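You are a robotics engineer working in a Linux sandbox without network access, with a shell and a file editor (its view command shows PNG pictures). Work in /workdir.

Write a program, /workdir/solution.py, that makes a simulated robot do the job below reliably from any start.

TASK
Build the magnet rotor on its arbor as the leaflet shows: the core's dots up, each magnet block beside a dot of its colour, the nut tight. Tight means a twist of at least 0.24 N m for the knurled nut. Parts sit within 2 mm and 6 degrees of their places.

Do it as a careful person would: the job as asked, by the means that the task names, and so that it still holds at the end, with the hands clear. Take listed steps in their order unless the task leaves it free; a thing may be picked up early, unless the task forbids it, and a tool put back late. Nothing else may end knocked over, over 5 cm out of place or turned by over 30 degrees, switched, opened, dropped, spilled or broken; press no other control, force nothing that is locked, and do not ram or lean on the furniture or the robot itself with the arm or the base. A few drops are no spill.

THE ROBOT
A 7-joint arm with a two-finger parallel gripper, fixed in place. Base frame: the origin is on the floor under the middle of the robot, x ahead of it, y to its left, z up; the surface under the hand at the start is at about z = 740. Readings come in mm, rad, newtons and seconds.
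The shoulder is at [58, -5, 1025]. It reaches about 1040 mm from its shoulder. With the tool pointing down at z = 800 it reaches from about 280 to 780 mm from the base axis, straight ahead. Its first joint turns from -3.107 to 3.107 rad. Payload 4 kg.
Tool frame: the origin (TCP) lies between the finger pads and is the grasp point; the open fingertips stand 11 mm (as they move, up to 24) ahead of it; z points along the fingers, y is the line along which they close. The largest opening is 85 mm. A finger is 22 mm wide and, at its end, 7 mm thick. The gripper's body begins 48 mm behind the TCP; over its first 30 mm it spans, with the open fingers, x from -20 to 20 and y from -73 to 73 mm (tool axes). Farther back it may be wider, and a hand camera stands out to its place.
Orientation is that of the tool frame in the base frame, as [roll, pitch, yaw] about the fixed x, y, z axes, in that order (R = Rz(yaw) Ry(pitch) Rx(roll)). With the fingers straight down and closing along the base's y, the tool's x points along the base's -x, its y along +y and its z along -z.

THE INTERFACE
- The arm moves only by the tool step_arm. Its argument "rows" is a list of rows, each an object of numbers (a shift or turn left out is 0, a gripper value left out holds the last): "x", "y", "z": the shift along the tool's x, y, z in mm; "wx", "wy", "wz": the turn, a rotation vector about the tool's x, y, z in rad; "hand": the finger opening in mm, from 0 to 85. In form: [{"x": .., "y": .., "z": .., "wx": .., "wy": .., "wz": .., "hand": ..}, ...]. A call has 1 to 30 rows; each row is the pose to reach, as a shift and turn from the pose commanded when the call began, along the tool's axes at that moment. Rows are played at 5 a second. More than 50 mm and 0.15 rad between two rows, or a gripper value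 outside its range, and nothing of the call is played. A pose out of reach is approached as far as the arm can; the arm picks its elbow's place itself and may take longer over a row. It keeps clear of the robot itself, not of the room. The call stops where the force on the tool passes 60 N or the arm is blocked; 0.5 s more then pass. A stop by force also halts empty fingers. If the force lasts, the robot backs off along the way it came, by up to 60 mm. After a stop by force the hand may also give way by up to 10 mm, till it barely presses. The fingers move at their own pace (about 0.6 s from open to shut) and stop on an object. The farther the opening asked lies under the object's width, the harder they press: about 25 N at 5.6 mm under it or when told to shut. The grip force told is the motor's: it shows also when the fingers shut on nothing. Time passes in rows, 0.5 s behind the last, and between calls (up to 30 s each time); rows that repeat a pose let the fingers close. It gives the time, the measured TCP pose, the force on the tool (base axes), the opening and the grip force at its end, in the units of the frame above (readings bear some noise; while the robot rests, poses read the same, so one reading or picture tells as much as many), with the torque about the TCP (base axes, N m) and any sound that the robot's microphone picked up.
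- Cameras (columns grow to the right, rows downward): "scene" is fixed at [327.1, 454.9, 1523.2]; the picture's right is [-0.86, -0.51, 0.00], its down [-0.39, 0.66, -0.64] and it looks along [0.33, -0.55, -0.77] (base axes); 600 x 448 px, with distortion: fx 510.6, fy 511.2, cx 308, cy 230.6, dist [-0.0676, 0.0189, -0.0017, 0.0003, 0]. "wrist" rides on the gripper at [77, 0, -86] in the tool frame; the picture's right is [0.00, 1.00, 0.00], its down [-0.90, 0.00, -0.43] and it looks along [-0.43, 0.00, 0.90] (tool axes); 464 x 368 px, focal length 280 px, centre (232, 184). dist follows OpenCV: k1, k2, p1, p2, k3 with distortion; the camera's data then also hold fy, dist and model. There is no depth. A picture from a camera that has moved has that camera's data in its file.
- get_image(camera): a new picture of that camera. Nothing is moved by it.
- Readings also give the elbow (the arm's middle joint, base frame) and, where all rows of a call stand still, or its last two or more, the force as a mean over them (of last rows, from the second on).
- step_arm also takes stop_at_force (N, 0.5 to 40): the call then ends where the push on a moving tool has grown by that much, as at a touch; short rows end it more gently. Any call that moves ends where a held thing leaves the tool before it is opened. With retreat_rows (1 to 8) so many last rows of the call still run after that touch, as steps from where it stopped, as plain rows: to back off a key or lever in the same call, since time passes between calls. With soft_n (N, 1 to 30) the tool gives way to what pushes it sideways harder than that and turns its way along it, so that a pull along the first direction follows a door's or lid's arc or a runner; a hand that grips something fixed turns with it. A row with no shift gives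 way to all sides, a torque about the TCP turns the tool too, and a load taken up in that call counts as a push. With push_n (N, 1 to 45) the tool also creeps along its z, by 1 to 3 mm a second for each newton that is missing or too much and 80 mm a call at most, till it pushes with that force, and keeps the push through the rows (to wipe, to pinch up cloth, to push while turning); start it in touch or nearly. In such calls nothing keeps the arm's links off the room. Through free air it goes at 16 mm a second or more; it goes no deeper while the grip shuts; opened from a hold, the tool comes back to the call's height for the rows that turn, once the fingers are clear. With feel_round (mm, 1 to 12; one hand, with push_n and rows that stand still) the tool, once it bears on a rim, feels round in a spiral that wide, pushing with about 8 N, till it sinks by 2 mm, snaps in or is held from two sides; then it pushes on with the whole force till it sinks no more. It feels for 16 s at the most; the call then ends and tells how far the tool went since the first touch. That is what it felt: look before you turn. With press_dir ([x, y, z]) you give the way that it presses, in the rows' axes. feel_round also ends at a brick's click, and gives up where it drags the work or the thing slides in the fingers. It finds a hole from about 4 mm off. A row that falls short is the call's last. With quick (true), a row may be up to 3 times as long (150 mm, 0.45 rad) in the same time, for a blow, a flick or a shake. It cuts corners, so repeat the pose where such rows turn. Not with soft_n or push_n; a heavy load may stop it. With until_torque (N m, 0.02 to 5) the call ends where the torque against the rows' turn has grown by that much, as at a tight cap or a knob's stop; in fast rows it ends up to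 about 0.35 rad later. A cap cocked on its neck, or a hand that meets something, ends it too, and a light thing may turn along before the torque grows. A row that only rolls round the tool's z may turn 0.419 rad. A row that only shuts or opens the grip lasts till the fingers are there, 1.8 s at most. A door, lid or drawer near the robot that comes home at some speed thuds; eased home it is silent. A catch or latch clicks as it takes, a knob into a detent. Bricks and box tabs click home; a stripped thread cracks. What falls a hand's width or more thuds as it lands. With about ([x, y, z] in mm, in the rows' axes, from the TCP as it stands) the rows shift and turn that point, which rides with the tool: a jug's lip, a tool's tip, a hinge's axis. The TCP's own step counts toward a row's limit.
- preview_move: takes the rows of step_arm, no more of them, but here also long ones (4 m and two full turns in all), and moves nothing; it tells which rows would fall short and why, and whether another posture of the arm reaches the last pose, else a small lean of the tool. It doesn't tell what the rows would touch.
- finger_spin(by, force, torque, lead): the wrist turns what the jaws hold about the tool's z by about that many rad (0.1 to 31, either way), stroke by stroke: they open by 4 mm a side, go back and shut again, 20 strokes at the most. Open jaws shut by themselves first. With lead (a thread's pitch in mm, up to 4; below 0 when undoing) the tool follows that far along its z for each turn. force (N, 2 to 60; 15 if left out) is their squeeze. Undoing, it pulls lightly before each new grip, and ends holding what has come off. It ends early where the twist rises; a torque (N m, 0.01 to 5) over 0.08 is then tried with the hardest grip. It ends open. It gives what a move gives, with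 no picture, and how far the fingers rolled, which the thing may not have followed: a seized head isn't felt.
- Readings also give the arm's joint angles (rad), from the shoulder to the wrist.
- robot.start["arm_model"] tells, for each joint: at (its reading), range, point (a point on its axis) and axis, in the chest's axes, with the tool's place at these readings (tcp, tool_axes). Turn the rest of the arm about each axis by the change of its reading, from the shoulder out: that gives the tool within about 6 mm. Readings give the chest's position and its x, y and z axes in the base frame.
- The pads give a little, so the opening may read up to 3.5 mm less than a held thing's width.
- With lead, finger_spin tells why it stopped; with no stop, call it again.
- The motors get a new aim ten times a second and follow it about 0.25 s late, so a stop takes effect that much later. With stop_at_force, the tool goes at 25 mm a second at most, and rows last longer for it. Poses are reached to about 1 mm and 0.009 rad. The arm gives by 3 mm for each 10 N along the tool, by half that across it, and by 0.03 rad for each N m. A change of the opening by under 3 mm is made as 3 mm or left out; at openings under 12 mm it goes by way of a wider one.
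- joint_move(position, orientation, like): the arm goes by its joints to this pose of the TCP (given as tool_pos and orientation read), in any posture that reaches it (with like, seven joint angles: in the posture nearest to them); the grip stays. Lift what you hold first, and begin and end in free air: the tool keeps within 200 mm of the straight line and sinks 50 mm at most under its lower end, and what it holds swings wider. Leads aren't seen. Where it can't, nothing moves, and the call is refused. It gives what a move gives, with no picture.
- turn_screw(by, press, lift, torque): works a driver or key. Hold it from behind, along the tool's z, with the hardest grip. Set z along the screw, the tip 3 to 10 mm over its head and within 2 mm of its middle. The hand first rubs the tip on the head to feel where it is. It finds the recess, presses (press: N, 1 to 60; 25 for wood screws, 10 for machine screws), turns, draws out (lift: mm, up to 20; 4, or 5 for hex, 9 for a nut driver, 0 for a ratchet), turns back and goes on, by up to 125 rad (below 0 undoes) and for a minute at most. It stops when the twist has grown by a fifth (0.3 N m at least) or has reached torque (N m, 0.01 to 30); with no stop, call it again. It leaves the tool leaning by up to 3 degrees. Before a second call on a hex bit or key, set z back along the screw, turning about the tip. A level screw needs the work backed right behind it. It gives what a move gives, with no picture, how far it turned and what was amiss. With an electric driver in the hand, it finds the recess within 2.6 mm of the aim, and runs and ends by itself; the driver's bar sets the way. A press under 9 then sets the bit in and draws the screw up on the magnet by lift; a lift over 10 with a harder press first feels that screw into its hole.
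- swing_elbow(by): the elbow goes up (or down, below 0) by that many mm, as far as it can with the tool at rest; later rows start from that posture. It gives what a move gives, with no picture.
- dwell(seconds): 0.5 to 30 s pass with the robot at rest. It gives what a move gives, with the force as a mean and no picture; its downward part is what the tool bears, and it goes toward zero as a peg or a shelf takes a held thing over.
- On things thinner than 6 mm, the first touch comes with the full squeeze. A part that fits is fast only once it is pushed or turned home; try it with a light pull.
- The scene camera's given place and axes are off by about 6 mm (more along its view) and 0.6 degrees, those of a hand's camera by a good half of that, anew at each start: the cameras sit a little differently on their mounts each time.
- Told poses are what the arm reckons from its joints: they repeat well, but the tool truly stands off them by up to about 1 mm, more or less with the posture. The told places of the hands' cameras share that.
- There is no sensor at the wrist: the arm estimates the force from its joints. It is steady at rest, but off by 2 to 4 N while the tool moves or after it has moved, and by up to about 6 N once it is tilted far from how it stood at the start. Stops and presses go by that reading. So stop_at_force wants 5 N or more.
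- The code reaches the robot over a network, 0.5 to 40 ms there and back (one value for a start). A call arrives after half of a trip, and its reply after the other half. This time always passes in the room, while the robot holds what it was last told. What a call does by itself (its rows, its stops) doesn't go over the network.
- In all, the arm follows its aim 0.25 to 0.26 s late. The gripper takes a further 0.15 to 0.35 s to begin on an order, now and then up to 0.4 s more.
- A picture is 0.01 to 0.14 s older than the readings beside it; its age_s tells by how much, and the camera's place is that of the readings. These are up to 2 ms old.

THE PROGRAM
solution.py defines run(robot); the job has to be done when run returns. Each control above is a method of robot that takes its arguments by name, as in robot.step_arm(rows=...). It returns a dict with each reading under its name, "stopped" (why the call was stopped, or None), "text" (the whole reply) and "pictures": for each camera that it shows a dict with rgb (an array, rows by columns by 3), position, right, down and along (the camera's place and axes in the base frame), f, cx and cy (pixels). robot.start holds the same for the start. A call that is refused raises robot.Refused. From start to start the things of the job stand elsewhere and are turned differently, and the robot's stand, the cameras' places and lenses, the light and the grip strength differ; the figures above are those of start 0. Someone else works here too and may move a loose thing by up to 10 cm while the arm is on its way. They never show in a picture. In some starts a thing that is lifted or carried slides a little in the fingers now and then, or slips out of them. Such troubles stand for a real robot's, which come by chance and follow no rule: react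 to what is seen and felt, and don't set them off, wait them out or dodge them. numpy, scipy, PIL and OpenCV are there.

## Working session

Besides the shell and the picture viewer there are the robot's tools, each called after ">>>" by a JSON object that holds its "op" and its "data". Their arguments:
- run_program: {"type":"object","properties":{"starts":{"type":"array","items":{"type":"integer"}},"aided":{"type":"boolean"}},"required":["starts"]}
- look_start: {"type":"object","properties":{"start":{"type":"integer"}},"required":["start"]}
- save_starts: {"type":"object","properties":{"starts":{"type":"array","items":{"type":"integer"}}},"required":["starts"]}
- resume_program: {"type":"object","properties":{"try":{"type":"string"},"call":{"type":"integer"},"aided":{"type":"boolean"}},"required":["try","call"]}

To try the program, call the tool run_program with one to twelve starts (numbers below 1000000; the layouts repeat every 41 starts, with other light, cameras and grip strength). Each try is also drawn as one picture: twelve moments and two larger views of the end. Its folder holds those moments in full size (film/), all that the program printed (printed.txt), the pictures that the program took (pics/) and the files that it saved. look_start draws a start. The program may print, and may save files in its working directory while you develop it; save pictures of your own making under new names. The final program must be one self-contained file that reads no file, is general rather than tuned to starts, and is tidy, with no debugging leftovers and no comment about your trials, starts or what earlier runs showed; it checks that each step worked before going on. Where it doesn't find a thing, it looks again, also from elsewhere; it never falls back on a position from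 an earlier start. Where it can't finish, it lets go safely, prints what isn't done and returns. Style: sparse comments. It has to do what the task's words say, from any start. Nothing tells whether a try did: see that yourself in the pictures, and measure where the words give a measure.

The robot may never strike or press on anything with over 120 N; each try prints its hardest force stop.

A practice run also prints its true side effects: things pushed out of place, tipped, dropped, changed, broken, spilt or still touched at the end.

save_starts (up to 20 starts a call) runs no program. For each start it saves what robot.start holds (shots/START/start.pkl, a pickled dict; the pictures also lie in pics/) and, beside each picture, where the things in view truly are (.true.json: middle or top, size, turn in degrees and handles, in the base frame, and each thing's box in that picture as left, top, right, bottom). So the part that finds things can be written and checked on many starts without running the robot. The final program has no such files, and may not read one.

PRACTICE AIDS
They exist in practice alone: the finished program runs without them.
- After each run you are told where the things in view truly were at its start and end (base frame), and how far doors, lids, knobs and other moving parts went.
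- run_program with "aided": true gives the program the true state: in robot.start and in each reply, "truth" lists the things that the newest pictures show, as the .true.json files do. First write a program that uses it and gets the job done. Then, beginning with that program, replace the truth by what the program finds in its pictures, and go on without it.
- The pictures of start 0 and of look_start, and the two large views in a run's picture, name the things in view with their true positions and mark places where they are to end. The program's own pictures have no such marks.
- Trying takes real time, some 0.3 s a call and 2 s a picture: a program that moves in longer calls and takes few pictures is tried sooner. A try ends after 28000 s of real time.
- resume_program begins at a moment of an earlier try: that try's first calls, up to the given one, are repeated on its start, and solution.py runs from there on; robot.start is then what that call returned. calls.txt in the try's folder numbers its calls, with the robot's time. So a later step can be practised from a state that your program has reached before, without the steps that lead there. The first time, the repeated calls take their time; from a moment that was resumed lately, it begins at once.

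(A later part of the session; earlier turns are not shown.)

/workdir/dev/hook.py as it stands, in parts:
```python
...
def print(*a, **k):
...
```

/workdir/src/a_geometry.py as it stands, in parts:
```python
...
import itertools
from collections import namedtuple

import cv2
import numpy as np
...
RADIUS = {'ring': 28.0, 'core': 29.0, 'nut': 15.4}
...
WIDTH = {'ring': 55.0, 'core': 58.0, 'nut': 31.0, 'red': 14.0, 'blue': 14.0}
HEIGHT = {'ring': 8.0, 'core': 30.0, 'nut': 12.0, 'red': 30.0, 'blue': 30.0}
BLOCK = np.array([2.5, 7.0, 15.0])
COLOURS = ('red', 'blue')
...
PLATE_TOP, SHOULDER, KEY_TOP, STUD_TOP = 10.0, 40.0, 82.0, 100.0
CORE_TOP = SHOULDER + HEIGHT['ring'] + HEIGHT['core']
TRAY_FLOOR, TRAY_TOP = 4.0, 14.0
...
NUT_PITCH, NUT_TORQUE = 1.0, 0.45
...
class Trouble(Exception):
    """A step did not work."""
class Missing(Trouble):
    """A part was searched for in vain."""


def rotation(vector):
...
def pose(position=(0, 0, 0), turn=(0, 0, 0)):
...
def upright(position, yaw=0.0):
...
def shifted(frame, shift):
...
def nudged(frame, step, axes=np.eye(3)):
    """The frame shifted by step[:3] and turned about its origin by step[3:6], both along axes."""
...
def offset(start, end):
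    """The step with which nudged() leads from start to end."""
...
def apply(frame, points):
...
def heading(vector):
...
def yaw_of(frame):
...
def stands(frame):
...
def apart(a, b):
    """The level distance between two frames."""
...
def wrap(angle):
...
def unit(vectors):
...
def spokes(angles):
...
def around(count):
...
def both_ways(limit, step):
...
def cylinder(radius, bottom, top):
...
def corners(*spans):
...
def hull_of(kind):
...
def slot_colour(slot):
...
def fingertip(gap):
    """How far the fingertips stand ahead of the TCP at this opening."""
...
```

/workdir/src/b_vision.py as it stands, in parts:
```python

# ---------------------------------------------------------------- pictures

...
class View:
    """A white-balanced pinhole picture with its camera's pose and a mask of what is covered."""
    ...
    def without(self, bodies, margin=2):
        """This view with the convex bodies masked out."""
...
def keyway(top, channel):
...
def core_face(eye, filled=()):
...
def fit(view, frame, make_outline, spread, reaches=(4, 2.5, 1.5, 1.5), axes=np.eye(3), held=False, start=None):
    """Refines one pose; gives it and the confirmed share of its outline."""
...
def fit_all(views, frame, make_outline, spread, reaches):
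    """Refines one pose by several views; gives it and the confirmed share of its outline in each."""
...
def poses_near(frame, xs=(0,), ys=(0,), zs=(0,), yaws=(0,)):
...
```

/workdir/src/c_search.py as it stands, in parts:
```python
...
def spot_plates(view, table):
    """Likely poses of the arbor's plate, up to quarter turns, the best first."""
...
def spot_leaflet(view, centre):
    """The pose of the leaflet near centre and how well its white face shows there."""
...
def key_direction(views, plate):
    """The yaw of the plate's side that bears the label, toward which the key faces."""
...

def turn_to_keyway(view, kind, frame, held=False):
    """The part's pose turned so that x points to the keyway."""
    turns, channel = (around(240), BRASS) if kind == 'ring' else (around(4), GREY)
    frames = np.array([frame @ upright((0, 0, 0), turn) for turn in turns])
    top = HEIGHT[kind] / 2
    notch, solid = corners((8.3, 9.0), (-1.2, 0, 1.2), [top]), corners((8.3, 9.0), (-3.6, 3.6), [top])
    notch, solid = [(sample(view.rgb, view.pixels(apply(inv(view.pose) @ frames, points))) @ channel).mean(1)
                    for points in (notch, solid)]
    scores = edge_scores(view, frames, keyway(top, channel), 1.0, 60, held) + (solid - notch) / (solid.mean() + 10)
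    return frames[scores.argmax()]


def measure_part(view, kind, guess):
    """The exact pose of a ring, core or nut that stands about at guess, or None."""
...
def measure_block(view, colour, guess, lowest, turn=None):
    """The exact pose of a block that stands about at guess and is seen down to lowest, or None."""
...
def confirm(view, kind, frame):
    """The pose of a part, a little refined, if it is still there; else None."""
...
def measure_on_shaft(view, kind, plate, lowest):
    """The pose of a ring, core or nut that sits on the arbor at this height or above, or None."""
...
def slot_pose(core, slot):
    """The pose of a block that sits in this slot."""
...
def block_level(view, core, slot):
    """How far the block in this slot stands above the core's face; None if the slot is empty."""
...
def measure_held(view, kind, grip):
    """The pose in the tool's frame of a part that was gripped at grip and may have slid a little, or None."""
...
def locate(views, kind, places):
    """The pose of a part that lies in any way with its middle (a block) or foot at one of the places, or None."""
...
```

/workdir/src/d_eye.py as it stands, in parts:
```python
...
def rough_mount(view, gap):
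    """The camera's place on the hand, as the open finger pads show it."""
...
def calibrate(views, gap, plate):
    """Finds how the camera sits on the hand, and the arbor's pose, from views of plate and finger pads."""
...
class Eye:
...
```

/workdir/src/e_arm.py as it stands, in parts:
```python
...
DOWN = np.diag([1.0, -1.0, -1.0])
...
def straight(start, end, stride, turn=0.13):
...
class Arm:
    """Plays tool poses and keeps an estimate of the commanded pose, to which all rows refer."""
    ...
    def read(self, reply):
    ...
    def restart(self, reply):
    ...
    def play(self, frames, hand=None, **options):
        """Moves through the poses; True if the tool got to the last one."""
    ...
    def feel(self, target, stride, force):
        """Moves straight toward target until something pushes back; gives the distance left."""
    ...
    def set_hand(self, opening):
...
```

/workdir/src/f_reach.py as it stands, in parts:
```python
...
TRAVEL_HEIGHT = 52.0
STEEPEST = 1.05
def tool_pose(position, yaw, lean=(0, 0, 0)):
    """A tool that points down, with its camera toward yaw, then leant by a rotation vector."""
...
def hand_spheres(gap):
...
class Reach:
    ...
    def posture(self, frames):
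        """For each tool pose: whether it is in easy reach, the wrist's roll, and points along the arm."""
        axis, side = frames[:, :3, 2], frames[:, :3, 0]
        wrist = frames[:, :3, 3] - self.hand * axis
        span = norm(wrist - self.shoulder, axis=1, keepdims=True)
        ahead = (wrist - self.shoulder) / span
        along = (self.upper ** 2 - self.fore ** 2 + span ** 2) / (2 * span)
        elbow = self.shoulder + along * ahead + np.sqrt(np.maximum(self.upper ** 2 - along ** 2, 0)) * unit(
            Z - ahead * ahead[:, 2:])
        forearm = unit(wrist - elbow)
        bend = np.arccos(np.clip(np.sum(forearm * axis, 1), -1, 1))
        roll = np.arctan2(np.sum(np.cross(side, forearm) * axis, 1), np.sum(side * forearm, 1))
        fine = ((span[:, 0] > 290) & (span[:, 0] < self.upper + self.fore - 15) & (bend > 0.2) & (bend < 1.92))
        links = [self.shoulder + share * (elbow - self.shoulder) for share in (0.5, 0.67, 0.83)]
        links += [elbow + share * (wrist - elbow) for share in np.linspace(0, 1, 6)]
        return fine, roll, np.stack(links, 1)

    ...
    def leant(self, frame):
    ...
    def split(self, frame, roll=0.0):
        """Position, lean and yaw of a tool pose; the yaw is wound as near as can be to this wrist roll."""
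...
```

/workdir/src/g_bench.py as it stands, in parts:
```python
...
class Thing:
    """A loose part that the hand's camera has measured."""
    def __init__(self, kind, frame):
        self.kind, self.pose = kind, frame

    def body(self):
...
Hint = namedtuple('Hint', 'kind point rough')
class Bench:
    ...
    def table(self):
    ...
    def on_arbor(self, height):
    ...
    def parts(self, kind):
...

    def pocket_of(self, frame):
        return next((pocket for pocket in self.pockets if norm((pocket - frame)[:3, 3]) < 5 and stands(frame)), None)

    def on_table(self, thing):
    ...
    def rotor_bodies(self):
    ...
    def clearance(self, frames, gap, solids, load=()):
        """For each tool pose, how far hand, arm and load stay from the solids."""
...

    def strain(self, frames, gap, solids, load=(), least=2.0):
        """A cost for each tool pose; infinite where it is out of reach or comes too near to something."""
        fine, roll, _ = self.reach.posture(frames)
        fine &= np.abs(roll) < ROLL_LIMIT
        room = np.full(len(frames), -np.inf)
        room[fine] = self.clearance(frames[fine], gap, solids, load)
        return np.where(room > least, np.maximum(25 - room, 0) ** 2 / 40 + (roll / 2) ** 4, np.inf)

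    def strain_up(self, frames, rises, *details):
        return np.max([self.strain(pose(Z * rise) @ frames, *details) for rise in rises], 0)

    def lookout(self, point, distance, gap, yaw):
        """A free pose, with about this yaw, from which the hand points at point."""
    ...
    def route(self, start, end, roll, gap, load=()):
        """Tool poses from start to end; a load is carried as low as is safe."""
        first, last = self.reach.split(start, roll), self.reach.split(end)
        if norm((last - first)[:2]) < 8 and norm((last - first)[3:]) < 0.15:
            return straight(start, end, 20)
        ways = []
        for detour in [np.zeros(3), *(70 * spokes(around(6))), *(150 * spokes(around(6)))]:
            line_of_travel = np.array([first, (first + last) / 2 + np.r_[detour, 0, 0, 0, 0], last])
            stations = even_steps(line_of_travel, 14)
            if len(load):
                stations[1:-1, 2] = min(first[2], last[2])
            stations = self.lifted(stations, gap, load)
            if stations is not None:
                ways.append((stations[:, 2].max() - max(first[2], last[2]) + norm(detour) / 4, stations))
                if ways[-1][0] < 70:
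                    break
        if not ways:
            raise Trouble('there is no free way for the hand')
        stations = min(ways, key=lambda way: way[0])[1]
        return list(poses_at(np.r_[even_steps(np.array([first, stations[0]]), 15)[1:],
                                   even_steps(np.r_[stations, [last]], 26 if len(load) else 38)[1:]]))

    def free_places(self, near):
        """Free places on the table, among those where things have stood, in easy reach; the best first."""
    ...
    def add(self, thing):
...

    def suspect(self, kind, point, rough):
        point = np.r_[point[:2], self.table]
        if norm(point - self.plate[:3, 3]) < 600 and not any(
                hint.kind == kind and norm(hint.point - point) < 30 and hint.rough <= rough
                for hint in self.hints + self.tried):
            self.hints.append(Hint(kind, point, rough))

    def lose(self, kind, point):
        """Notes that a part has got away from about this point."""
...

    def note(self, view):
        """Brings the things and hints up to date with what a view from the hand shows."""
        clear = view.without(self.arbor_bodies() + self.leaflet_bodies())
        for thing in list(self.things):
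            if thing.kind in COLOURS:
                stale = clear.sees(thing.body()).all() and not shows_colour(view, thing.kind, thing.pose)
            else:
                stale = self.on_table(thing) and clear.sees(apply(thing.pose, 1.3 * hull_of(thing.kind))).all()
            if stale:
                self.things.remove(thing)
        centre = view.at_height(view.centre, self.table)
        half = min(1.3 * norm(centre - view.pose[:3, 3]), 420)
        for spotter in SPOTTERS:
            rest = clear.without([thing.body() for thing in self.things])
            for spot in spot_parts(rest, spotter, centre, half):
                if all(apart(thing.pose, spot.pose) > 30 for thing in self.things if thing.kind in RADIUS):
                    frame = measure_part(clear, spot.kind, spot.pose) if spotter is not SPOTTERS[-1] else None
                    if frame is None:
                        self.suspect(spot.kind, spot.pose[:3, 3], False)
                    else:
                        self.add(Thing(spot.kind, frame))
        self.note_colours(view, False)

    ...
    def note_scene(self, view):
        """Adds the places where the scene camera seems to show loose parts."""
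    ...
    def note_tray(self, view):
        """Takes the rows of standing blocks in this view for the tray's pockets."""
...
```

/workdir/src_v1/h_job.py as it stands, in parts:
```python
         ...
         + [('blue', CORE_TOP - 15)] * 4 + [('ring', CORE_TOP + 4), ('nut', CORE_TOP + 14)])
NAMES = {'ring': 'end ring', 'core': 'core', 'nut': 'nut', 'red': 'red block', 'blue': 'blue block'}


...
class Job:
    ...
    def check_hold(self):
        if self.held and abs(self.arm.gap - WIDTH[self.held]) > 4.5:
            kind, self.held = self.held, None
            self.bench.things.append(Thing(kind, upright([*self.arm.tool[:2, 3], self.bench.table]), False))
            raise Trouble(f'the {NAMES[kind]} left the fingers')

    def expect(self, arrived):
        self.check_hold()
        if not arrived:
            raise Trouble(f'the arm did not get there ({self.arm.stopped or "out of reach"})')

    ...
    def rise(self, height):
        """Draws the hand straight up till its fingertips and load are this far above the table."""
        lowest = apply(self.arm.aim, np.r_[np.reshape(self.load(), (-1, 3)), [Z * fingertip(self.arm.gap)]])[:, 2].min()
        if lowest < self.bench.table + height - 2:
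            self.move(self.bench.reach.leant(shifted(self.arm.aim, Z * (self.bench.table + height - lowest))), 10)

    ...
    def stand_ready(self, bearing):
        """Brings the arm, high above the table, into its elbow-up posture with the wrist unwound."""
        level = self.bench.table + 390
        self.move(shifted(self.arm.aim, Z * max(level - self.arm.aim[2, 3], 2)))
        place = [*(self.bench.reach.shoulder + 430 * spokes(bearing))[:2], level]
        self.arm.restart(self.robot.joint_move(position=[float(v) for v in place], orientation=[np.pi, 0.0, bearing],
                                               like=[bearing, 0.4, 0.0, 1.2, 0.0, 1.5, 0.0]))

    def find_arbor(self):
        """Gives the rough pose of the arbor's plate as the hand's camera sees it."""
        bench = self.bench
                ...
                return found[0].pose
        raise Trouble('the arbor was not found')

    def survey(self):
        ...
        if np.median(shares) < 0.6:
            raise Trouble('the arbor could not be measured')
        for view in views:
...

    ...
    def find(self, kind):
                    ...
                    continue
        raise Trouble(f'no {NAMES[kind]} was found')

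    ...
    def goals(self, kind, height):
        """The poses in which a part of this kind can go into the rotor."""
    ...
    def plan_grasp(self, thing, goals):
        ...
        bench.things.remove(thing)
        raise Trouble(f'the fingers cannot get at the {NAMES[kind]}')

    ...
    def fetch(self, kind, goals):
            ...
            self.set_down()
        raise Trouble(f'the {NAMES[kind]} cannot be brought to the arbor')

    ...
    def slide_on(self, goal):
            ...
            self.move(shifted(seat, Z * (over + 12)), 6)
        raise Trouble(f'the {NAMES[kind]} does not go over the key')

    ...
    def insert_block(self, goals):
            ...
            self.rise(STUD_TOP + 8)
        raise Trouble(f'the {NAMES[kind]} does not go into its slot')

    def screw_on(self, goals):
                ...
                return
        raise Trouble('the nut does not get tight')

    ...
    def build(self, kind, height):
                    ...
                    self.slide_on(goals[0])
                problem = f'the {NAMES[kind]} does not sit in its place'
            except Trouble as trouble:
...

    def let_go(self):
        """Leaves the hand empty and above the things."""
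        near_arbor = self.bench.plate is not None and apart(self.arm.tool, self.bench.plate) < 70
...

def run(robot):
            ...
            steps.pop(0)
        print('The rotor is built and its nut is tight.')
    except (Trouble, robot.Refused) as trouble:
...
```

```bash
cd /workdir; git -C . status 2>/dev/null | head -1; rm src/h_job.py
cat > src/h_grasps.py <<'E'


# ---------------------------------------------------------------- grasps

# What a grasp allows: to put the part in, or only to lay it on the table in one of three ways.
DIRECT, UPRIGHT, ON_SIDE, INVERTED, USELESS = range(5)
# The way is the direction in which the hand comes and goes.
Plan = namedtuple('Plan', 'thing grasp width way stage')


def opening_for(kind, width):
    return width + (12 if kind in COLOURS else 16)


def rests(kind, closing):
    """The stages and poses in which a part, held along this line of its frame, can lie on the origin."""
    closing = np.round(closing) if kind in COLOURS else unit(closing * [1, 1, 0])
    first = X if closing[2] else Z
    found = []
    for up in first, np.cross(closing, first), np.cross(first, closing), -first:
        stage = ON_SIDE if not up[2] else INVERTED if kind == 'core' and up[2] < 0 else UPRIGHT
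        found.append((stage, pose(Z * (hull_of(kind) @ up).max(), np.array([closing, np.cross(up, closing), up]))))
    return sorted(found, key=lambda rest: rest[0])


def steepness(tools):
    return np.arccos(np.clip(-tools[..., 2, 2], -1, 1))


def stays_above(tools, gap, margin):
    """Whether the hand points down enough in these poses and keeps above the height 0."""
    spheres = hand_spheres(gap)
    bulk = spheres[spheres[:, 3] > 10]
    tips = apply(tools, corners((-11, 11), [0], [fingertip(gap)]))
    return ((steepness(tools) < STEEPEST) & (tips[..., 2].min(-1) > margin)
            & ((apply(tools, bulk[:, :3])[..., 2] - bulk[:, 3]).min(-1) > 4 + margin))


def standing_grasp(thing, yaw, pitch):
    """The tool pose that takes an upright part; the pitch is about the line along which the fingers close."""
    turn = rotation(Z * yaw) @ DOWN @ rotation(Y * pitch)
    slope = turn[2, 0]
    pad = np.array([np.clip(-35 * slope, -7, 7) * (thing.kind in RADIUS), 0, fingertip(WIDTH[thing.kind])])
    above_foot = {'ring': 2, 'nut': 2, 'core': 12}.get(thing.kind, 20.5) + (11 - abs(pad[0])) * abs(slope)
    return pose(thing.pose[:3, 3] + Z * (above_foot - HEIGHT[thing.kind] / 2) - turn @ pad, turn)


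def grasps_across(thing, line_in_part):
    """Grasps that close along this line of a fallen part: their poses, width, stages and costs."""
    kind, closing = thing.kind, thing.pose[:3, :3] @ line_in_part
    if kind in COLOURS:
        width, half = 2 * BLOCK @ np.abs(line_in_part), BLOCK * (1 - np.abs(line_in_part))
        patch = corners(*[np.arange(0.5 - h, h) if h else [0] for h in half])
        worth = 1 / 30
    else:
        width, patch = WIDTH[kind], corners([0], [0], np.linspace(-0.5, 0.5, 24) * HEIGHT[kind])
        worth = 1 / 24
    down = unit(closing * closing[2] - Z)
    level = np.column_stack([np.cross(closing, down), closing, down])
    pitch, along, rise = corners(both_ways(1, 0.1), both_ways(18, 3), (0.4, 2, 4, 7, 10, 14, 18, 22)).T
    grasps = np.repeat(np.eye(4)[None], len(pitch), 0)
    grasps[:, :3, :3] = level @ Rotation.from_rotvec(pitch[:, None] * Y).as_matrix()
    grasps[:, :3, 3] = thing.pose[:3, 3] + along[:, None] * level[:, 0] - fingertip(width) * grasps[:, :3, 2]
    tips = apply(grasps, corners((-11, 11), (-width / 2, width / 2), [fingertip(width)]))[..., 2].min(1)
    grasps[:, :3, 3] += ((thing.body()[:, 2].min() + rise - tips) / down[2])[:, None] * down
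    grips = inv(grasps) @ thing.pose
    on_pad = apply(grips, patch)
    touched = (np.abs(on_pad[..., 0]) < 11) & (np.abs(on_pad[..., 2] - fingertip(width) + 12) < 12)
    hold = np.minimum(touched.sum(1) * worth, 1)
    off_centre = norm(touched @ patch, axis=1) / np.maximum(touched.sum(1), 1)
    stages, costs = np.full(len(grasps), USELESS), np.zeros(len(grasps))
    for stage, rest in rests(kind, line_in_part)[::-1]:
        tools = rest @ inv(grips)
        usable = stays_above(tools, width, 3 if stage == UPRIGHT and HEIGHT[kind] > 20 else 0.2) & (hold > 0.35)
        stages[usable], costs[usable] = stage, 10 * steepness(tools[usable]) ** 2
    return grasps, width, stages, costs + 10 * steepness(grasps) ** 2 + 12 * (1 - hold) + 0.3 * off_centre


def plan_standing(bench, thing, goals, way):
    kind, yaw = thing.kind, yaw_of(thing.pose)
    gap = opening_for(kind, WIDTH[kind])
    yaws, pitches = corners(yaw + around(2 if kind in COLOURS else 36), both_ways(0.8, 0.04)).T
    grasps = np.array([standing_grasp(thing, *option) for option in zip(yaws, pitches)])
    cost = bench.strain_along(grasps, np.outer((0, 18, 36), way), gap, bench.solids(thing), least=1)
    cost += 20 * np.abs(pitches) + (kind == 'ring') * 2 * np.abs(np.sin(yaws - yaw))
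    direct, solids = np.full(len(grasps), np.inf), bench.solids(thing, arbor=False)
    for k in np.flatnonzero(np.isfinite(cost) & (np.abs(pitches) < (0.21 if kind in COLOURS else 0.01))):
        tools = goals @ inv(thing.pose) @ grasps[k]
        direct[k] = cost[k] + bench.strain_along(tools, np.outer((0, 65), Z), gap, solids).min()
    for stage, costs in (DIRECT, direct), (UPRIGHT, cost):
        if np.isfinite(costs.min()):
            return Plan(thing, grasps[costs.argmin()], WIDTH[kind], way, stage)
    return None


def plan_fallen(bench, thing, way):
    up = thing.pose[2, :3]
    lines = np.r_[np.eye(3), -np.eye(3)] if thing.kind in COLOURS else spokes(heading(up) + np.pi / 2 + around(12))
    options = [grasps_across(thing, line_in_part) for line_in_part in lines if abs(line_in_part @ up) < 0.75]
    solids, best = bench.solids(thing), (np.inf, None)
    for stage in UPRIGHT, ON_SIDE, INVERTED:
        for grasps, width, stages, costs in options:
            chosen = np.flatnonzero(stages == stage)
            chosen = chosen[np.argsort(costs[chosen])[:4000 // len(options)]]
            gap = opening_for(thing.kind, width)
            chosen = chosen[np.isfinite(bench.strain(grasps[chosen], gap, solids, least=-0.3))]
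            cost = costs[chosen] + bench.strain_along(grasps[chosen], np.outer((6, 18, 36, 55), way), gap, solids,
                                                      least=0.5)
            if cost.min(initial=np.inf) < best[0]:
                best = cost.min(), Plan(thing, grasps[chosen[cost.argmin()]], width, way, stage)
        if best[1]:
            break
    return best[1]


def plan_grasp(bench, thing, goals):
    """The grasp that brings a part nearest to one of the goals, or None."""
    outward = (thing.pose - bench.plate)[:3, 3]
    under_rotor = 15 < norm(outward[:2]) < 45 and outward[2] < SHOULDER < bench.built
    way = unit(outward * [1, 1, 0]) + 0.3 * Z if under_rotor else Z
    return (stands(thing.pose) and plan_standing(bench, thing, goals, way)) or plan_fallen(bench, thing, way)


def plan_rest(bench, kind, grip, width, near, goals):
    """Where to lay a held part down, if possible so that the next grasp is a better one."""
    places, solids, makeshift = bench.free_places(near)[::3][:40], bench.solids(), None
    for stage, rest in rests(kind, grip[1, :3]):
        if not len(places) or not stays_above(rest @ inv(grip), width, -1):
            continue
        choices = []
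        for yaw in around(16):
            frames = np.array([upright(place, yaw) @ rest for place in places])
            cost = bench.strain_along(frames @ inv(grip), np.outer((0, 50), Z), opening_for(kind, width), solids)
            cost += np.arange(len(places)) / 4
            choices += [(cost.min(), frames[cost.argmin()])] * bool(np.isfinite(cost.min()))
        for _, frame in sorted(choices, key=lambda choice: choice[0]):
            plan = plan_grasp(bench, Thing(kind, frame), goals)
            if plan and plan.stage < stage:
                return frame
            makeshift = frame if makeshift is None else makeshift
    if makeshift is None:
        raise Trouble(f'there is no place to lay the {NAMES[kind]} down')
    return makeshift
E
cat > src/i_job.py <<'E'


# ---------------------------------------------------------------- the job

STEPS = ([('ring', SHOULDER + 4), ('core', CORE_TOP - 15)] + [('red', CORE_TOP - 15)] * 4
         + [('blue', CORE_TOP - 15)] * 4 + [('ring', CORE_TOP + 4), ('nut', CORE_TOP + 14)])


class Job:
    def __init__(self, robot):
        self.robot, self.arm, self.eye, self.bench = robot, Arm(robot), Eye(), Bench(robot.start)
        self.steps, self.scene_shift, self.doubted = list(STEPS), np.zeros(3), []
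        self.held = self.grip = self.width = self.goals = self.seat = None
        self.nut_on_stud = False

    # -- moving and looking

    def load(self):
        return apply(self.grip, np.r_[hull_of(self.held), hull_of(self.held) * [0.4, 0.4, 1]]) if self.held else ()

    def check_hold(self):
        if self.held and abs(self.arm.gap - self.width) > 3.5:
            kind, self.held = self.held, None
            self.bench.lose(kind, apply(self.arm.tool, self.grip[:3, 3]))
            raise Trouble(f'the {NAMES[kind]} left the fingers')

    def go(self, make_frames, hand=None):
        for _ in range(2):
            arrived = self.arm.play(make_frames(), hand)
            self.check_hold()
            if arrived:
                return
            if self.arm.stopped:
                break
        raise Trouble(f'the arm did not get there ({self.arm.stopped or "out of reach"})')

    def move(self, target, stride=30):
        self.go(lambda: straight(self.arm.aim, target, stride))

    def travel(self, target, hand=None):
        arm = self.arm
        self.go(lambda: self.bench.route(arm.aim, target, arm.roll, max(arm.gap, hand or 0), self.load()), hand)

    def rise(self, height):
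        """Draws the hand straight up till its fingertips and load are this far above the table."""
        points = np.r_[np.reshape(self.load(), (-1, 3)), corners((-11, 11), [0], [fingertip(self.arm.gap)])]
        lack = self.bench.table + height - apply(self.arm.aim, points)[:, 2].min()
        if lack > 2:
            self.move(self.bench.reach.leant(shifted(self.arm.aim, Z * lack)), 10)

    def look(self):
        picture = self.robot.get_image(camera='wrist')['pictures']['wrist']
        view = self.eye.view(picture, self.arm.tool, self.arm.gap)
        return view.without([apply(view.tool, self.load())]) if self.held else view

    def look_at(self, point, distance, yaw=None, hand=85):
        yaw = yaw_of(self.arm.aim) if yaw is None else yaw
        self.travel(self.bench.lookout(point, distance, hand or self.arm.gap, yaw), hand)
        return self.look()

    def scene(self):
        view = View(self.robot.get_image(camera='scene')['pictures']['scene'])
        view.pose = shifted(view.pose, self.scene_shift)
        return view

    # -- finding the arbor and the parts

    def stand_ready(self, bearing):
        """Brings the arm, high above the table, into its elbow-up posture with the wrist unwound."""
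        level = self.bench.table + 390
        self.move(shifted(self.arm.aim, Z * max(level - self.arm.aim[2, 3], 2)))
        place = [*(self.bench.reach.shoulder + 430 * spokes(bearing))[:2], level]
        self.arm.restart(self.robot.joint_move(position=[float(v) for v in place], orientation=[np.pi, 0.0, bearing],
                                               like=[bearing, 0.4, 0.0, 1.2, 0.0, 1.5, 0.0]))

    def overviews(self, first):
        yield first
        for bearing in 0.0, -0.7, 0.7, -1.4, 1.4:
            self.stand_ready(bearing)
            yield self.scene()
            yield self.look()

    def find_arbor(self):
        """Gives the rough pose of the arbor's plate as the hand's camera sees it."""
        bench, scene = self.bench, View(self.robot.start['pictures']['scene'])
        for view in self.overviews(scene):
            for spot in spot_plates(view, bench.table)[:3]:
                leaflet, score = spot_leaflet(scene, spot.pose[:3, 3])
                bench.leaflet = leaflet if score > 0.6 else None
                with suppress(Trouble):
                    self.stand_ready(bench.reach.bearing(spot.pose[:3, 3]))
                    found = spot_plates(self.look_at(spot.pose[:3, 3], 230), bench.table)
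                    if found and found[0].score > 0.6:
                        if view.tool is None and apart(found[0].pose, spot.pose) < 50:
                            self.scene_shift = found[0].pose[:3, 3] - spot.pose[:3, 3]
                        return found[0].pose
        raise Trouble('the arbor was not found')

    def measure_arbor(self):
        """Measures the arbor, and with it the camera's place on the hand; gives the views taken."""
        bench, eye, views = self.bench, self.eye, []
        for extra in 0, 25, 50:
            centre, ahead = bench.plate[:3, 3], bench.reach.bearing(bench.plate[:3, 3])
            views = [self.look_at(centre + aside * spokes(ahead + turn + np.pi / 2), distance + extra, ahead + turn)
                     for turn, distance, aside in ((-2.1, 220, 0), (-0.9, 150, 30), (0.6, 150, -30), (2.1, 220, 0))]
            mount, plate, shares = calibrate(views, self.arm.gap, bench.plate)
            if np.median(shares) > 0.6:
                eye.mount = mount
                for view in views:
                    view.pose = view.tool @ mount
                bench.plate = upright(plate[:3, 3], key_direction(views, plate))
                return views
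        raise Trouble('the arbor could not be measured')

    def survey(self):
        bench, arm, eye = self.bench, self.arm, self.eye
        eye.mount = rough_mount(eye.view(self.robot.start['pictures']['wrist'], arm.tool, arm.gap), arm.gap)
        bench.plate = self.find_arbor()
        if bench.leaflet is not None:
            bench.leaflet = shifted(bench.leaflet, self.scene_shift)
        views = self.measure_arbor()
        if bench.leaflet is not None:
            guess = upright([*bench.leaflet[:2, 3], bench.table], yaw_of(bench.leaflet))
            bench.leaflet = fit_all(views, guess, leaflet_outline, [12, 12, 0, 0, 0, 0.04], (16, 10, 6, 3, 2))[0]
        for view in views:
            bench.note(view)
        bench.note_scene(self.scene())
        for turn in 0, 1.2, -1.2:
            blocks = [hint.point for hint in bench.hints if hint.kind in COLOURS]
            blocks = [point for point in blocks + [pocket[:3, 3] for pocket in bench.pockets] * 3]
            if blocks and len(bench.pockets) < 8:
                centre = np.r_[np.median(blocks, 0)[:2], bench.table]
                view = self.look_at(centre, 120 + 20 * abs(turn), bench.reach.bearing(centre) + turn)
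                bench.note_tray(view)
                bench.note(view)
        for kind in RADIUS:
            self.search(kind)

    def lacks(self, kind):
        return len(self.bench.parts(kind)) < sum(step[0] == kind for step in self.steps)

    def inspect(self, kind, point):
        """Looks at a place from four sides for a part that may lie in any way."""
        ahead = self.bench.reach.bearing(point)
        turns = np.array([-2, -0.7, 0.7, 2]) * (1 if self.arm.roll < 0 else -1)
        views = [self.look_at(point, 110 if kind in COLOURS else 135, ahead + turn) for turn in turns]
        frame = self.bench.locate(views, kind, point)
        if frame is not None:
            self.bench.add(Thing(kind, frame))
            return
        for view in views:
            self.bench.note(view)

    def follow_hints(self, kind):
        bench = self.bench
        for _ in range(6):
            hint = bench.take_hint(kind) if self.lacks(kind) else None
            if hint is None:
                return
            with suppress(Trouble):
                if hint.rough:
                    bench.note(self.look_at(hint.point, 190))
                    bench.suspect(kind, hint.point, False, last=True)
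                else:
                    self.inspect(kind, hint.point)

    def search(self, kind):
        """Looks, ever more widely, till all loose parts of this kind are known."""
        bench = self.bench
        self.follow_hints(kind)
        if self.lacks(kind):
            bench.note_scene(self.scene())
            self.follow_hints(kind)
        for point in bench.plate[:3, 3] + np.r_[170 * spokes(around(5)), 360 * spokes(around(9))]:
            if self.lacks(kind):
                with suppress(Trouble):
                    bench.note(self.look_at(point, 230, bench.reach.bearing(point)))
                self.follow_hints(kind)

    # -- picking up and laying down

    def choose(self, kind):
        """The plan for the next part to take; one that has gone astray comes first."""
        bench = self.bench
        self.search(kind)
        things = sorted(bench.parts(kind), key=lambda thing: (
            bench.pocket_of(thing.pose) is not None, bench.on_table(thing), apart(thing.pose, bench.plate)))
        for thing in things:
            plan = plan_grasp(bench, thing, self.goals)
            if plan:
                return plan
        for thing in things:
            bench.forget(thing)
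        raise Missing(f'the fingers cannot get at the {NAMES[kind]}' if things else f'no {NAMES[kind]} was found')

    def is_unmoved(self, thing, frame):
        """Takes a new measurement of a thing; one that was missed here before and found again is trusted."""
        if frame is None:
            if any(norm((thing.pose - place)[:3, 3]) < 4 for place in self.doubted):
                return True
            self.doubted.append(thing.pose)
            self.bench.forget(thing)
            return False
        step, thing.pose = offset(thing.pose, frame), frame
        return norm(step[:3]) < 4 and norm(step[3:]) < 0.2

    def take(self, plan):
        """Carries out a plan; False, with the hand empty, if the part is not as it was seen."""
        bench, arm, thing, way = self.bench, self.arm, plan.thing, plan.way
        kind, grip, opening = thing.kind, inv(plan.grasp) @ thing.pose, opening_for(thing.kind, plan.width)
        back = max(30, bench.table + TRAVEL_HEIGHT + 27 - plan.grasp[2, 3]) if stands(thing.pose) else 36
        self.travel(bench.reach.leant(shifted(plan.grasp, way * back)), opening)
        if not self.is_unmoved(thing, bench.remeasure(self.look(), thing)):
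            return False
        grasp = thing.pose @ inv(grip)
        near = shifted(grasp, way * (32 if kind == 'core' else 24))
        self.move(near)
        if arm.feel(grasp, 5, 9) > 1.5:
            bench.forget(thing)
        elif self.is_unmoved(thing, confirm(self.look(), kind, thing.pose)):
            arm.set_hand(0)
            if abs(arm.gap - plan.width) < 4:
                bench.things.remove(thing)
                self.held, self.grip, self.width = kind, inv(arm.tool) @ thing.pose, arm.gap
                self.grip[1, 3] = 0
                if kind in COLOURS:
                    self.grip[:3, :3] = grip[:3, :3]
                self.move(shifted(arm.aim, Z * (16 if way[2] == 1 else 4)), 5)
                if way[2] < 1:
                    self.move(shifted(arm.aim, way * 36), 8)
                elif apart(thing.pose, bench.plate) < 35:
                    self.rise(STUD_TOP + 8)
                return True
            arm.set_hand(opening)
            bench.forget(thing)
        self.move(shifted(near, way * 10), 10)
        return False

    def release(self, opening):
        self.arm.set_hand(opening)
        self.held = None

    def lay_down(self):
        """Puts the held part on a free place from which it can be taken better."""
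        bench, arm, kind = self.bench, self.arm, self.held
        frame = plan_rest(bench, kind, self.grip, self.width, arm.tool[:3, 3], self.goals)
        tool = frame @ inv(self.grip)
        self.travel(shifted(tool, Z * 14))
        left = arm.feel(shifted(tool, -Z * 9), 1.5, 6)
        self.check_hold()
        if not 1 < left < 16:
            raise Trouble(f'the {NAMES[kind]} did not meet the table')
        self.release(opening_for(kind, self.width))
        bench.add(Thing(kind, frame))
        self.rise(max(TRAVEL_HEIGHT, 2 * (frame[2, 3] - bench.table) + 8))

    def fetch(self, kind):
        for _ in range(9):
            plan = self.choose(kind)
            if self.take(plan):
                if plan.stage == DIRECT:
                    return
                self.lay_down()
        raise Trouble(f'the {NAMES[kind]} cannot be brought to the arbor')

    def let_go(self):
        """Leaves the hand empty and above the things."""
        if not self.held and self.arm.squeeze > 3:
            self.arm.set_hand(self.arm.gap + 14)
        near_arbor = self.bench.plate is not None and apart(self.arm.tool, self.bench.plate) < 70
        self.rise(STUD_TOP + 12 if near_arbor else TRAVEL_HEIGHT)
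        if self.held:
            self.lay_down()

    # -- putting the parts in

    def best_goal(self):
        tools, gap = self.goals @ inv(self.grip), opening_for(self.held, self.width)
        cost = self.bench.strain_along(tools, np.outer((0, 40), Z), gap, self.bench.solids(arbor=False))
        return self.goals[cost.argmin()]

    def measure_grip(self, view):
        """The held part's pose in the hand; a small change is as likely an error of the picture."""
        seen = measure_held(view, self.held, self.grip)
        if seen is None:
            return self.grip
        step = offset(self.grip, seen)
        return nudged(self.grip, step / 2) if self.held in COLOURS and norm(step[:3]) < 0.8 else seen

    def slide_on(self):
        """Lowers the held ring or core over the shaft and its key."""
        kind, arm, goal = self.held, self.arm, self.goals[0]
        over = self.bench.table + STUD_TOP + HEIGHT[kind] / 2 - goal[2, 3]
        self.travel(shifted(goal @ inv(self.grip), Z * (over + 12)))
        for twist in 0, 0.035, -0.035, 0.07, -0.07:
            self.grip = self.measure_grip(self.look())
            seat = goal @ upright((0, 0, 0), twist) @ inv(self.grip)
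            self.move(shifted(seat, Z * (over + 4)))
            left = arm.feel(shifted(seat, -Z * 4), 3, 11) - 4
            self.check_hold()
            if left < 2.2:
                self.release(opening_for(kind, self.width))
                self.seat = goal
                return
            self.move(shifted(seat, Z * (over + 12)), 6)
        raise Trouble(f'the {NAMES[kind]} does not go over the key')

    def measure_core(self, view):
        """Follows the core, which has a little play on its key."""
        bench = self.bench
        view = view.without([apply(bench.plate, cylinder(7.5, CORE_TOP, STUD_TOP))], 1)
        core, share = fit(view, bench.core, lambda eye: core_face(eye, bench.filled),
                          [0.5, 0.5, 0.05, 0, 0, 0.03], (3, 2, 1.5, 1.5))
        if share > 0.5:
            bench.core = nudged(bench.core, offset(bench.core, core) * [0.35, 0.35, 0, 0, 0, 1])

    def insert_block(self):
        kind, arm, bench, goal = self.held, self.arm, self.bench, self.best_goal()
        within = inv(bench.core) @ goal
        entry = shifted(goal @ inv(self.grip), Z * HEIGHT[kind])
        over = shifted(entry, Z * 38 - 6 * entry[:3, 0] - (goal - bench.core)[:3, 3])
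        for _ in range(3):
            self.travel(over)
            view = self.look()
            grip = self.measure_grip(view)
            self.measure_core(view)
            goal = bench.core @ within
            entry = goal @ inv(self.grip)
            entry = shifted(entry, apply(goal, BLOCK[2] * Z) - apply(entry @ grip, -BLOCK[2] * Z))
            self.go(lambda: straight(arm.aim, shifted(entry, Z * 26), 15)
                    + straight(shifted(entry, Z * 26), shifted(entry, Z * 4), 6))
            depth = 17 - arm.feel(shifted(entry, -Z * 17), 2, 9)
            self.check_hold()
            if depth < 7:
                arm.restart(self.robot.step_arm(rows=[{}] * 3, push_n=9, feel_round=3))
                self.check_hold()
                depth = entry[2, 3] - arm.tool[2, 3]
            if depth > 7:
                self.release(self.width + 8)
                self.seat = goal
                return
            self.rise(STUD_TOP + 8)
        raise Trouble(f'the {NAMES[kind]} does not go into its slot')

    def press_block(self, level):
        """Pushes the block that was put in last down to the core's face with the shut fingertips."""
        top = apply(self.seat, Z * (BLOCK[2] + fingertip(0)))
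        yaws = yaw_of(self.seat) + around(2)
        tool = tool_pose(top, yaws[np.abs(wrap(yaws - self.bench.reach.bearing(top))).argmin()])
        self.travel(shifted(tool, Z * (level + 25)), 0)
        self.arm.feel(shifted(tool, -Z * 3), 2, 14)
        self.rise(STUD_TOP + 12)
        self.arm.set_hand(30)

    def spin(self, angle):
        """Turns the nut; True once it is tight."""
        self.arm.restart(self.robot.finger_spin(by=angle, force=15, torque=NUT_TORQUE if angle > 0 else 2 * NUT_TORQUE,
                                                lead=float(np.sign(angle) * NUT_PITCH)))
        if self.arm.gap < WIDTH['nut'] - 8:
            raise Trouble('the fingers lost the nut')
        return 'torque' in (self.arm.stopped or '')

    def start_nut(self):
        arm, goal = self.arm, self.best_goal()
        over = self.bench.table + STUD_TOP + HEIGHT['nut'] / 2 - goal[2, 3]
        self.travel(shifted(goal @ inv(self.grip), Z * (over + 14)))
        self.grip = self.measure_grip(self.look())
        seat = tool_pose((0, 0, 0), yaw_of(arm.aim))
        seat = shifted(seat, goal[:3, 3] - apply(seat, self.grip[:3, 3]))
        self.move(shifted(seat, Z * (over + 4)))
        arm.feel(seat, 1.5, 7)
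        self.check_hold()
        self.held, self.nut_on_stud = None, True
        self.spin(6)

    def tighten_nut(self):
        arm, opening = self.arm, opening_for('nut', WIDTH['nut'])
        place = self.bench.on_arbor(CORE_TOP + HEIGHT['ring'] + 4.5 + fingertip(WIDTH['nut']))[:3, 3]
        if arm.tool[2, 3] > place[2] + 20:
            self.travel(tool_pose(place + Z * 25, self.bench.reach.bearing(place)), opening)
        # A nut that got tight above its seat is backed off first.
        for angle in [-10] * (self.seat is not None) + [25] * 7:
            if arm.gap < opening - 5:
                arm.set_hand(opening)
            self.move(tool_pose(place, yaw_of(arm.aim)), 6)
            self.seat = self.goals[0] if self.spin(angle) and angle > 0 else None
            if self.seat is not None:
                return
        raise Trouble('the nut does not get tight')

    # -- checking

    def look_at_rotor(self, turn):
        self.rise(STUD_TOP + 12)
        yaw = yaw_of(self.arm.aim) - turn * np.sign(self.arm.roll)
        view = self.look_at(self.bench.on_arbor(CORE_TOP)[:3, 3] - 12 * spokes(yaw), 85, yaw, None)
        return view.without([apply(self.bench.plate, cylinder(7, CORE_TOP + 20, STUD_TOP))], 1)

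    def block_is_in(self, view, kind):
        bench = self.bench
        self.measure_core(view)
        for slot in bench.open_slots(kind):
            level = block_level(view, bench.core, slot)
            if level is not None and level < 1.8:
                bench.filled.add(slot)
                return True
            if level is not None and self.seat is not None and apart(self.seat, slot_pose(bench.core, slot)) < 5:
                self.press_block(level)
                self.seat = None
        return False

    def part_is_in(self, view, kind, height, second_look):
        bench = self.bench
        frame = measure_on_shaft(view, kind, bench.plate, height)
        if frame is None and second_look:
            frame = self.seat
        if kind == 'nut':
            self.nut_on_stud = frame is not None
        if frame is None:
            return False
        if abs(frame[2, 3] - bench.table - height) > 3 or (kind == 'nut' and self.seat is None):
            if second_look and kind != 'nut':
                bench.add(Thing(kind, turn_to_keyway(view, kind, frame)))
            return False
        bench.built = height + HEIGHT[kind] / 2
        if kind == 'core':
            bench.core = upright(self.goals[0][:3, 3], yaw_of(frame))
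        return True

    def is_in(self, kind, height):
        """Looks, from two sides if need be, whether the rotor has got this part."""
        for second_look in False, True:
            view = self.look_at_rotor(1.0 * second_look)
            if self.block_is_in(view, kind) if kind in COLOURS else self.part_is_in(view, kind, height, second_look):
                return True
        return False

    # -- the steps

    def put_in(self, kind, height):
        bench = self.bench
        if not self.nut_on_stud:
            self.seat = None
            if kind in COLOURS:
                self.goals = np.array([slot_pose(bench.core, slot) @ upright((0, 0, 0), turn)
                                       for slot in bench.open_slots(kind) for turn in around(2)])
            else:
                self.goals = poses_near(bench.on_arbor(height), yaws=around(12 if kind == 'nut' else 1))
            self.fetch(kind)
            {'ring': self.slide_on, 'core': self.slide_on, 'nut': self.start_nut}.get(kind, self.insert_block)()
        if kind == 'nut':
            self.tighten_nut()

    def build(self, kind, height):
        troubles = []
        while len(troubles) < 12 and sum(isinstance(trouble, Missing) for trouble in troubles) < 2:
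            try:
                try:
                    self.put_in(kind, height)
                    problem = Trouble(f'the {NAMES[kind]} does not sit in its place')
                except (Trouble, self.robot.Refused) as trouble:
                    problem = trouble
                at_arbor = apart(self.arm.tool, self.bench.plate) < 80 and not self.held
                self.let_go()
                if at_arbor and self.is_in(kind, height):
                    return
                raise problem
            except (Trouble, self.robot.Refused) as trouble:
                troubles.append(trouble)
        raise troubles[-1]

    def withdraw(self):
        with suppress(Trouble, self.robot.Refused):
            self.let_go()
        with suppress(Trouble, self.robot.Refused):
            if self.held:
                self.arm.feel(shifted(self.arm.aim, Z * (self.bench.table - self.arm.aim[2, 3])), 3, 6)
                self.release(self.width + 12)
            self.rise(STUD_TOP + 100)


def run(robot):
    job = Job(robot)
    try:
        job.survey()
        while job.steps:
            job.build(*job.steps[0])
            job.steps.pop(0)
        print('The rotor is built and its nut is tight.')
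    except (Trouble, robot.Refused) as trouble:
        print(f'Stopped: {trouble}. Not done: {", ".join(NAMES[kind] for kind, _ in job.steps)}.')
    finally:
        job.withdraw()
E
python3 - <<'E'
import re
def sub(f,a,b,n=1):
    s=open(f).read(); assert s.count(a)>=1,(f,a); open(f,'w').write(s.replace(a,b) if n==0 else s.replace(a,b,n))
A,B,C,F,G='src/a_geometry.py','src/b_vision.py','src/c_search.py','src/f_reach.py','src/g_bench.py'
sub(A,"from collections import namedtuple\n","from collections import namedtuple\nfrom contextlib import suppress\n")
sub(A,"BLOCK = np.array","NAMES = {'ring': 'end ring', 'core': 'core', 'nut': 'nut', 'red': 'red block', 'blue': 'blue block'}\nBLOCK = np.array")
sub(A,'"""A part was searched for in vain."""','"""No part of a kind was found that the fingers can take."""')
sub(C,"def turn_to_keyway(view, kind, frame, held=False):","def turn_to_keyway(view, kind, frame):")
sub(C,"keyway(top, channel), 1.0, 60, held)","keyway(top, channel), 1.0, 60)")
sub(F,"""        fine = ((span[:, 0] > 290) & (span[:, 0] < self.upper + self.fore - 15) & (bend > 0.2) & (bend < 1.92))
""","""        outward = unit(ahead * [1, 1, 0])
        forearm_slope, tool_slope = [np.arctan2(np.sum(way * outward, 1), -way[:, 2]) for way in (forearm, axis)]
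        fine = ((span[:, 0] > 290) & (span[:, 0] < self.upper + self.fore - 15)
                & (forearm_slope - tool_slope > 0.2) & (bend < 1.92))
""")
sub(G,"""        self.kind, self.pose = kind, frame
""","""        if kind != 'core' and frame[2, 2] < 0:
            frame = frame @ pose(turn=np.pi * X)
        self.kind, self.pose = kind, upright(frame[:3, 3], yaw_of(frame)) if stands(frame) else frame
""")
sub(G,"""    def pocket_of(self, frame):""","""    def open_slots(self, colour):
        return [slot for slot in range(8) if slot_colour(slot) == colour and slot not in self.filled]

    def pocket_of(self, frame):""")
sub(G,"""    def strain(self, frames, gap, solids, load=(), least=2.0):""","""    def strain(self, frames, gap, solids, least=2.0):""")
sub(G,"room[fine] = self.clearance(frames[fine], gap, solids, load)","room[fine] = self.clearance(frames[fine], gap, solids)")
sub(G,"""    def strain_up(self, frames, rises, *details):
        return np.max([self.strain(pose(Z * rise) @ frames, *details) for rise in rises], 0)
""","""    def strain_along(self, frames, shifts, gap, solids, least=2.0):
        return np.max([self.strain(pose(shift) @ frames, gap, solids, least) for shift in shifts], 0)
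""")
sub(G,"first, last = self.reach.split(start, roll), self.reach.split(end)","first, last = self.reach.split(start, roll), self.reach.split(end, self.reach.posture(end[None])[1][0])")
sub(G,"""    def suspect(self, kind, point, rough):
        point = np.r_[point[:2], self.table]
        if norm(point - self.plate[:3, 3]) < 600 and not any(
                hint.kind == kind and norm(hint.point - point) < 30 and hint.rough <= rough
                for hint in self.hints + self.tried):
            self.hints.append(Hint(kind, point, rough))
""","""    def suspect(self, kind, point, rough, last=False):
        point = np.r_[point[:2], self.table]
        if norm(point - self.plate[:3, 3]) < 600 and not any(
                hint.kind == kind and norm(hint.point - point) < 30 and hint.rough <= rough
                for hint in self.hints + self.tried):
            self.hints.insert(0 if last else len(self.hints), Hint(kind, point, rough))

    def take_hint(self, kind):
        \"\"\"The newest hint at a part of this kind, a fine one if there is one; or None.\"\"\"
        order = [(not hint.rough, k) for k, hint in enumerate(self.hints) if hint.kind == kind]
        if not order:
            return None
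        self.tried.append(self.hints.pop(max(order)[1]))
        return self.tried[-1]
""")
sub(G,"""    def note(self, view):""","""    def forget(self, thing):
        self.things.remove(thing)
        self.lose(thing.kind, thing.pose[:3, 3])

    def remeasure(self, view, thing):
        \"\"\"The thing's pose if the view shows it about where it was, or None.\"\"\"
        if not stands(thing.pose):
            return confirm(view, thing.kind, thing.pose)
        if thing.kind in RADIUS:
            return measure_part(view.without(self.rotor_bodies()[2:3], 1), thing.kind, thing.pose)
        pocket = self.pocket_of(thing.pose)
        if pocket is None:
            return measure_block(view, thing.kind, thing.pose, -2, turn=0.05)
        return measure_block(view, thing.kind, pocket, TRAY_TOP - TRAY_FLOOR - BLOCK[2] + 3, turn=0.002)

    def note(self, view):""")
E
./mk.sh final; awk 'length>120{print FILENAME": "FNR}' src/*.py
```

```text
(no output)
```

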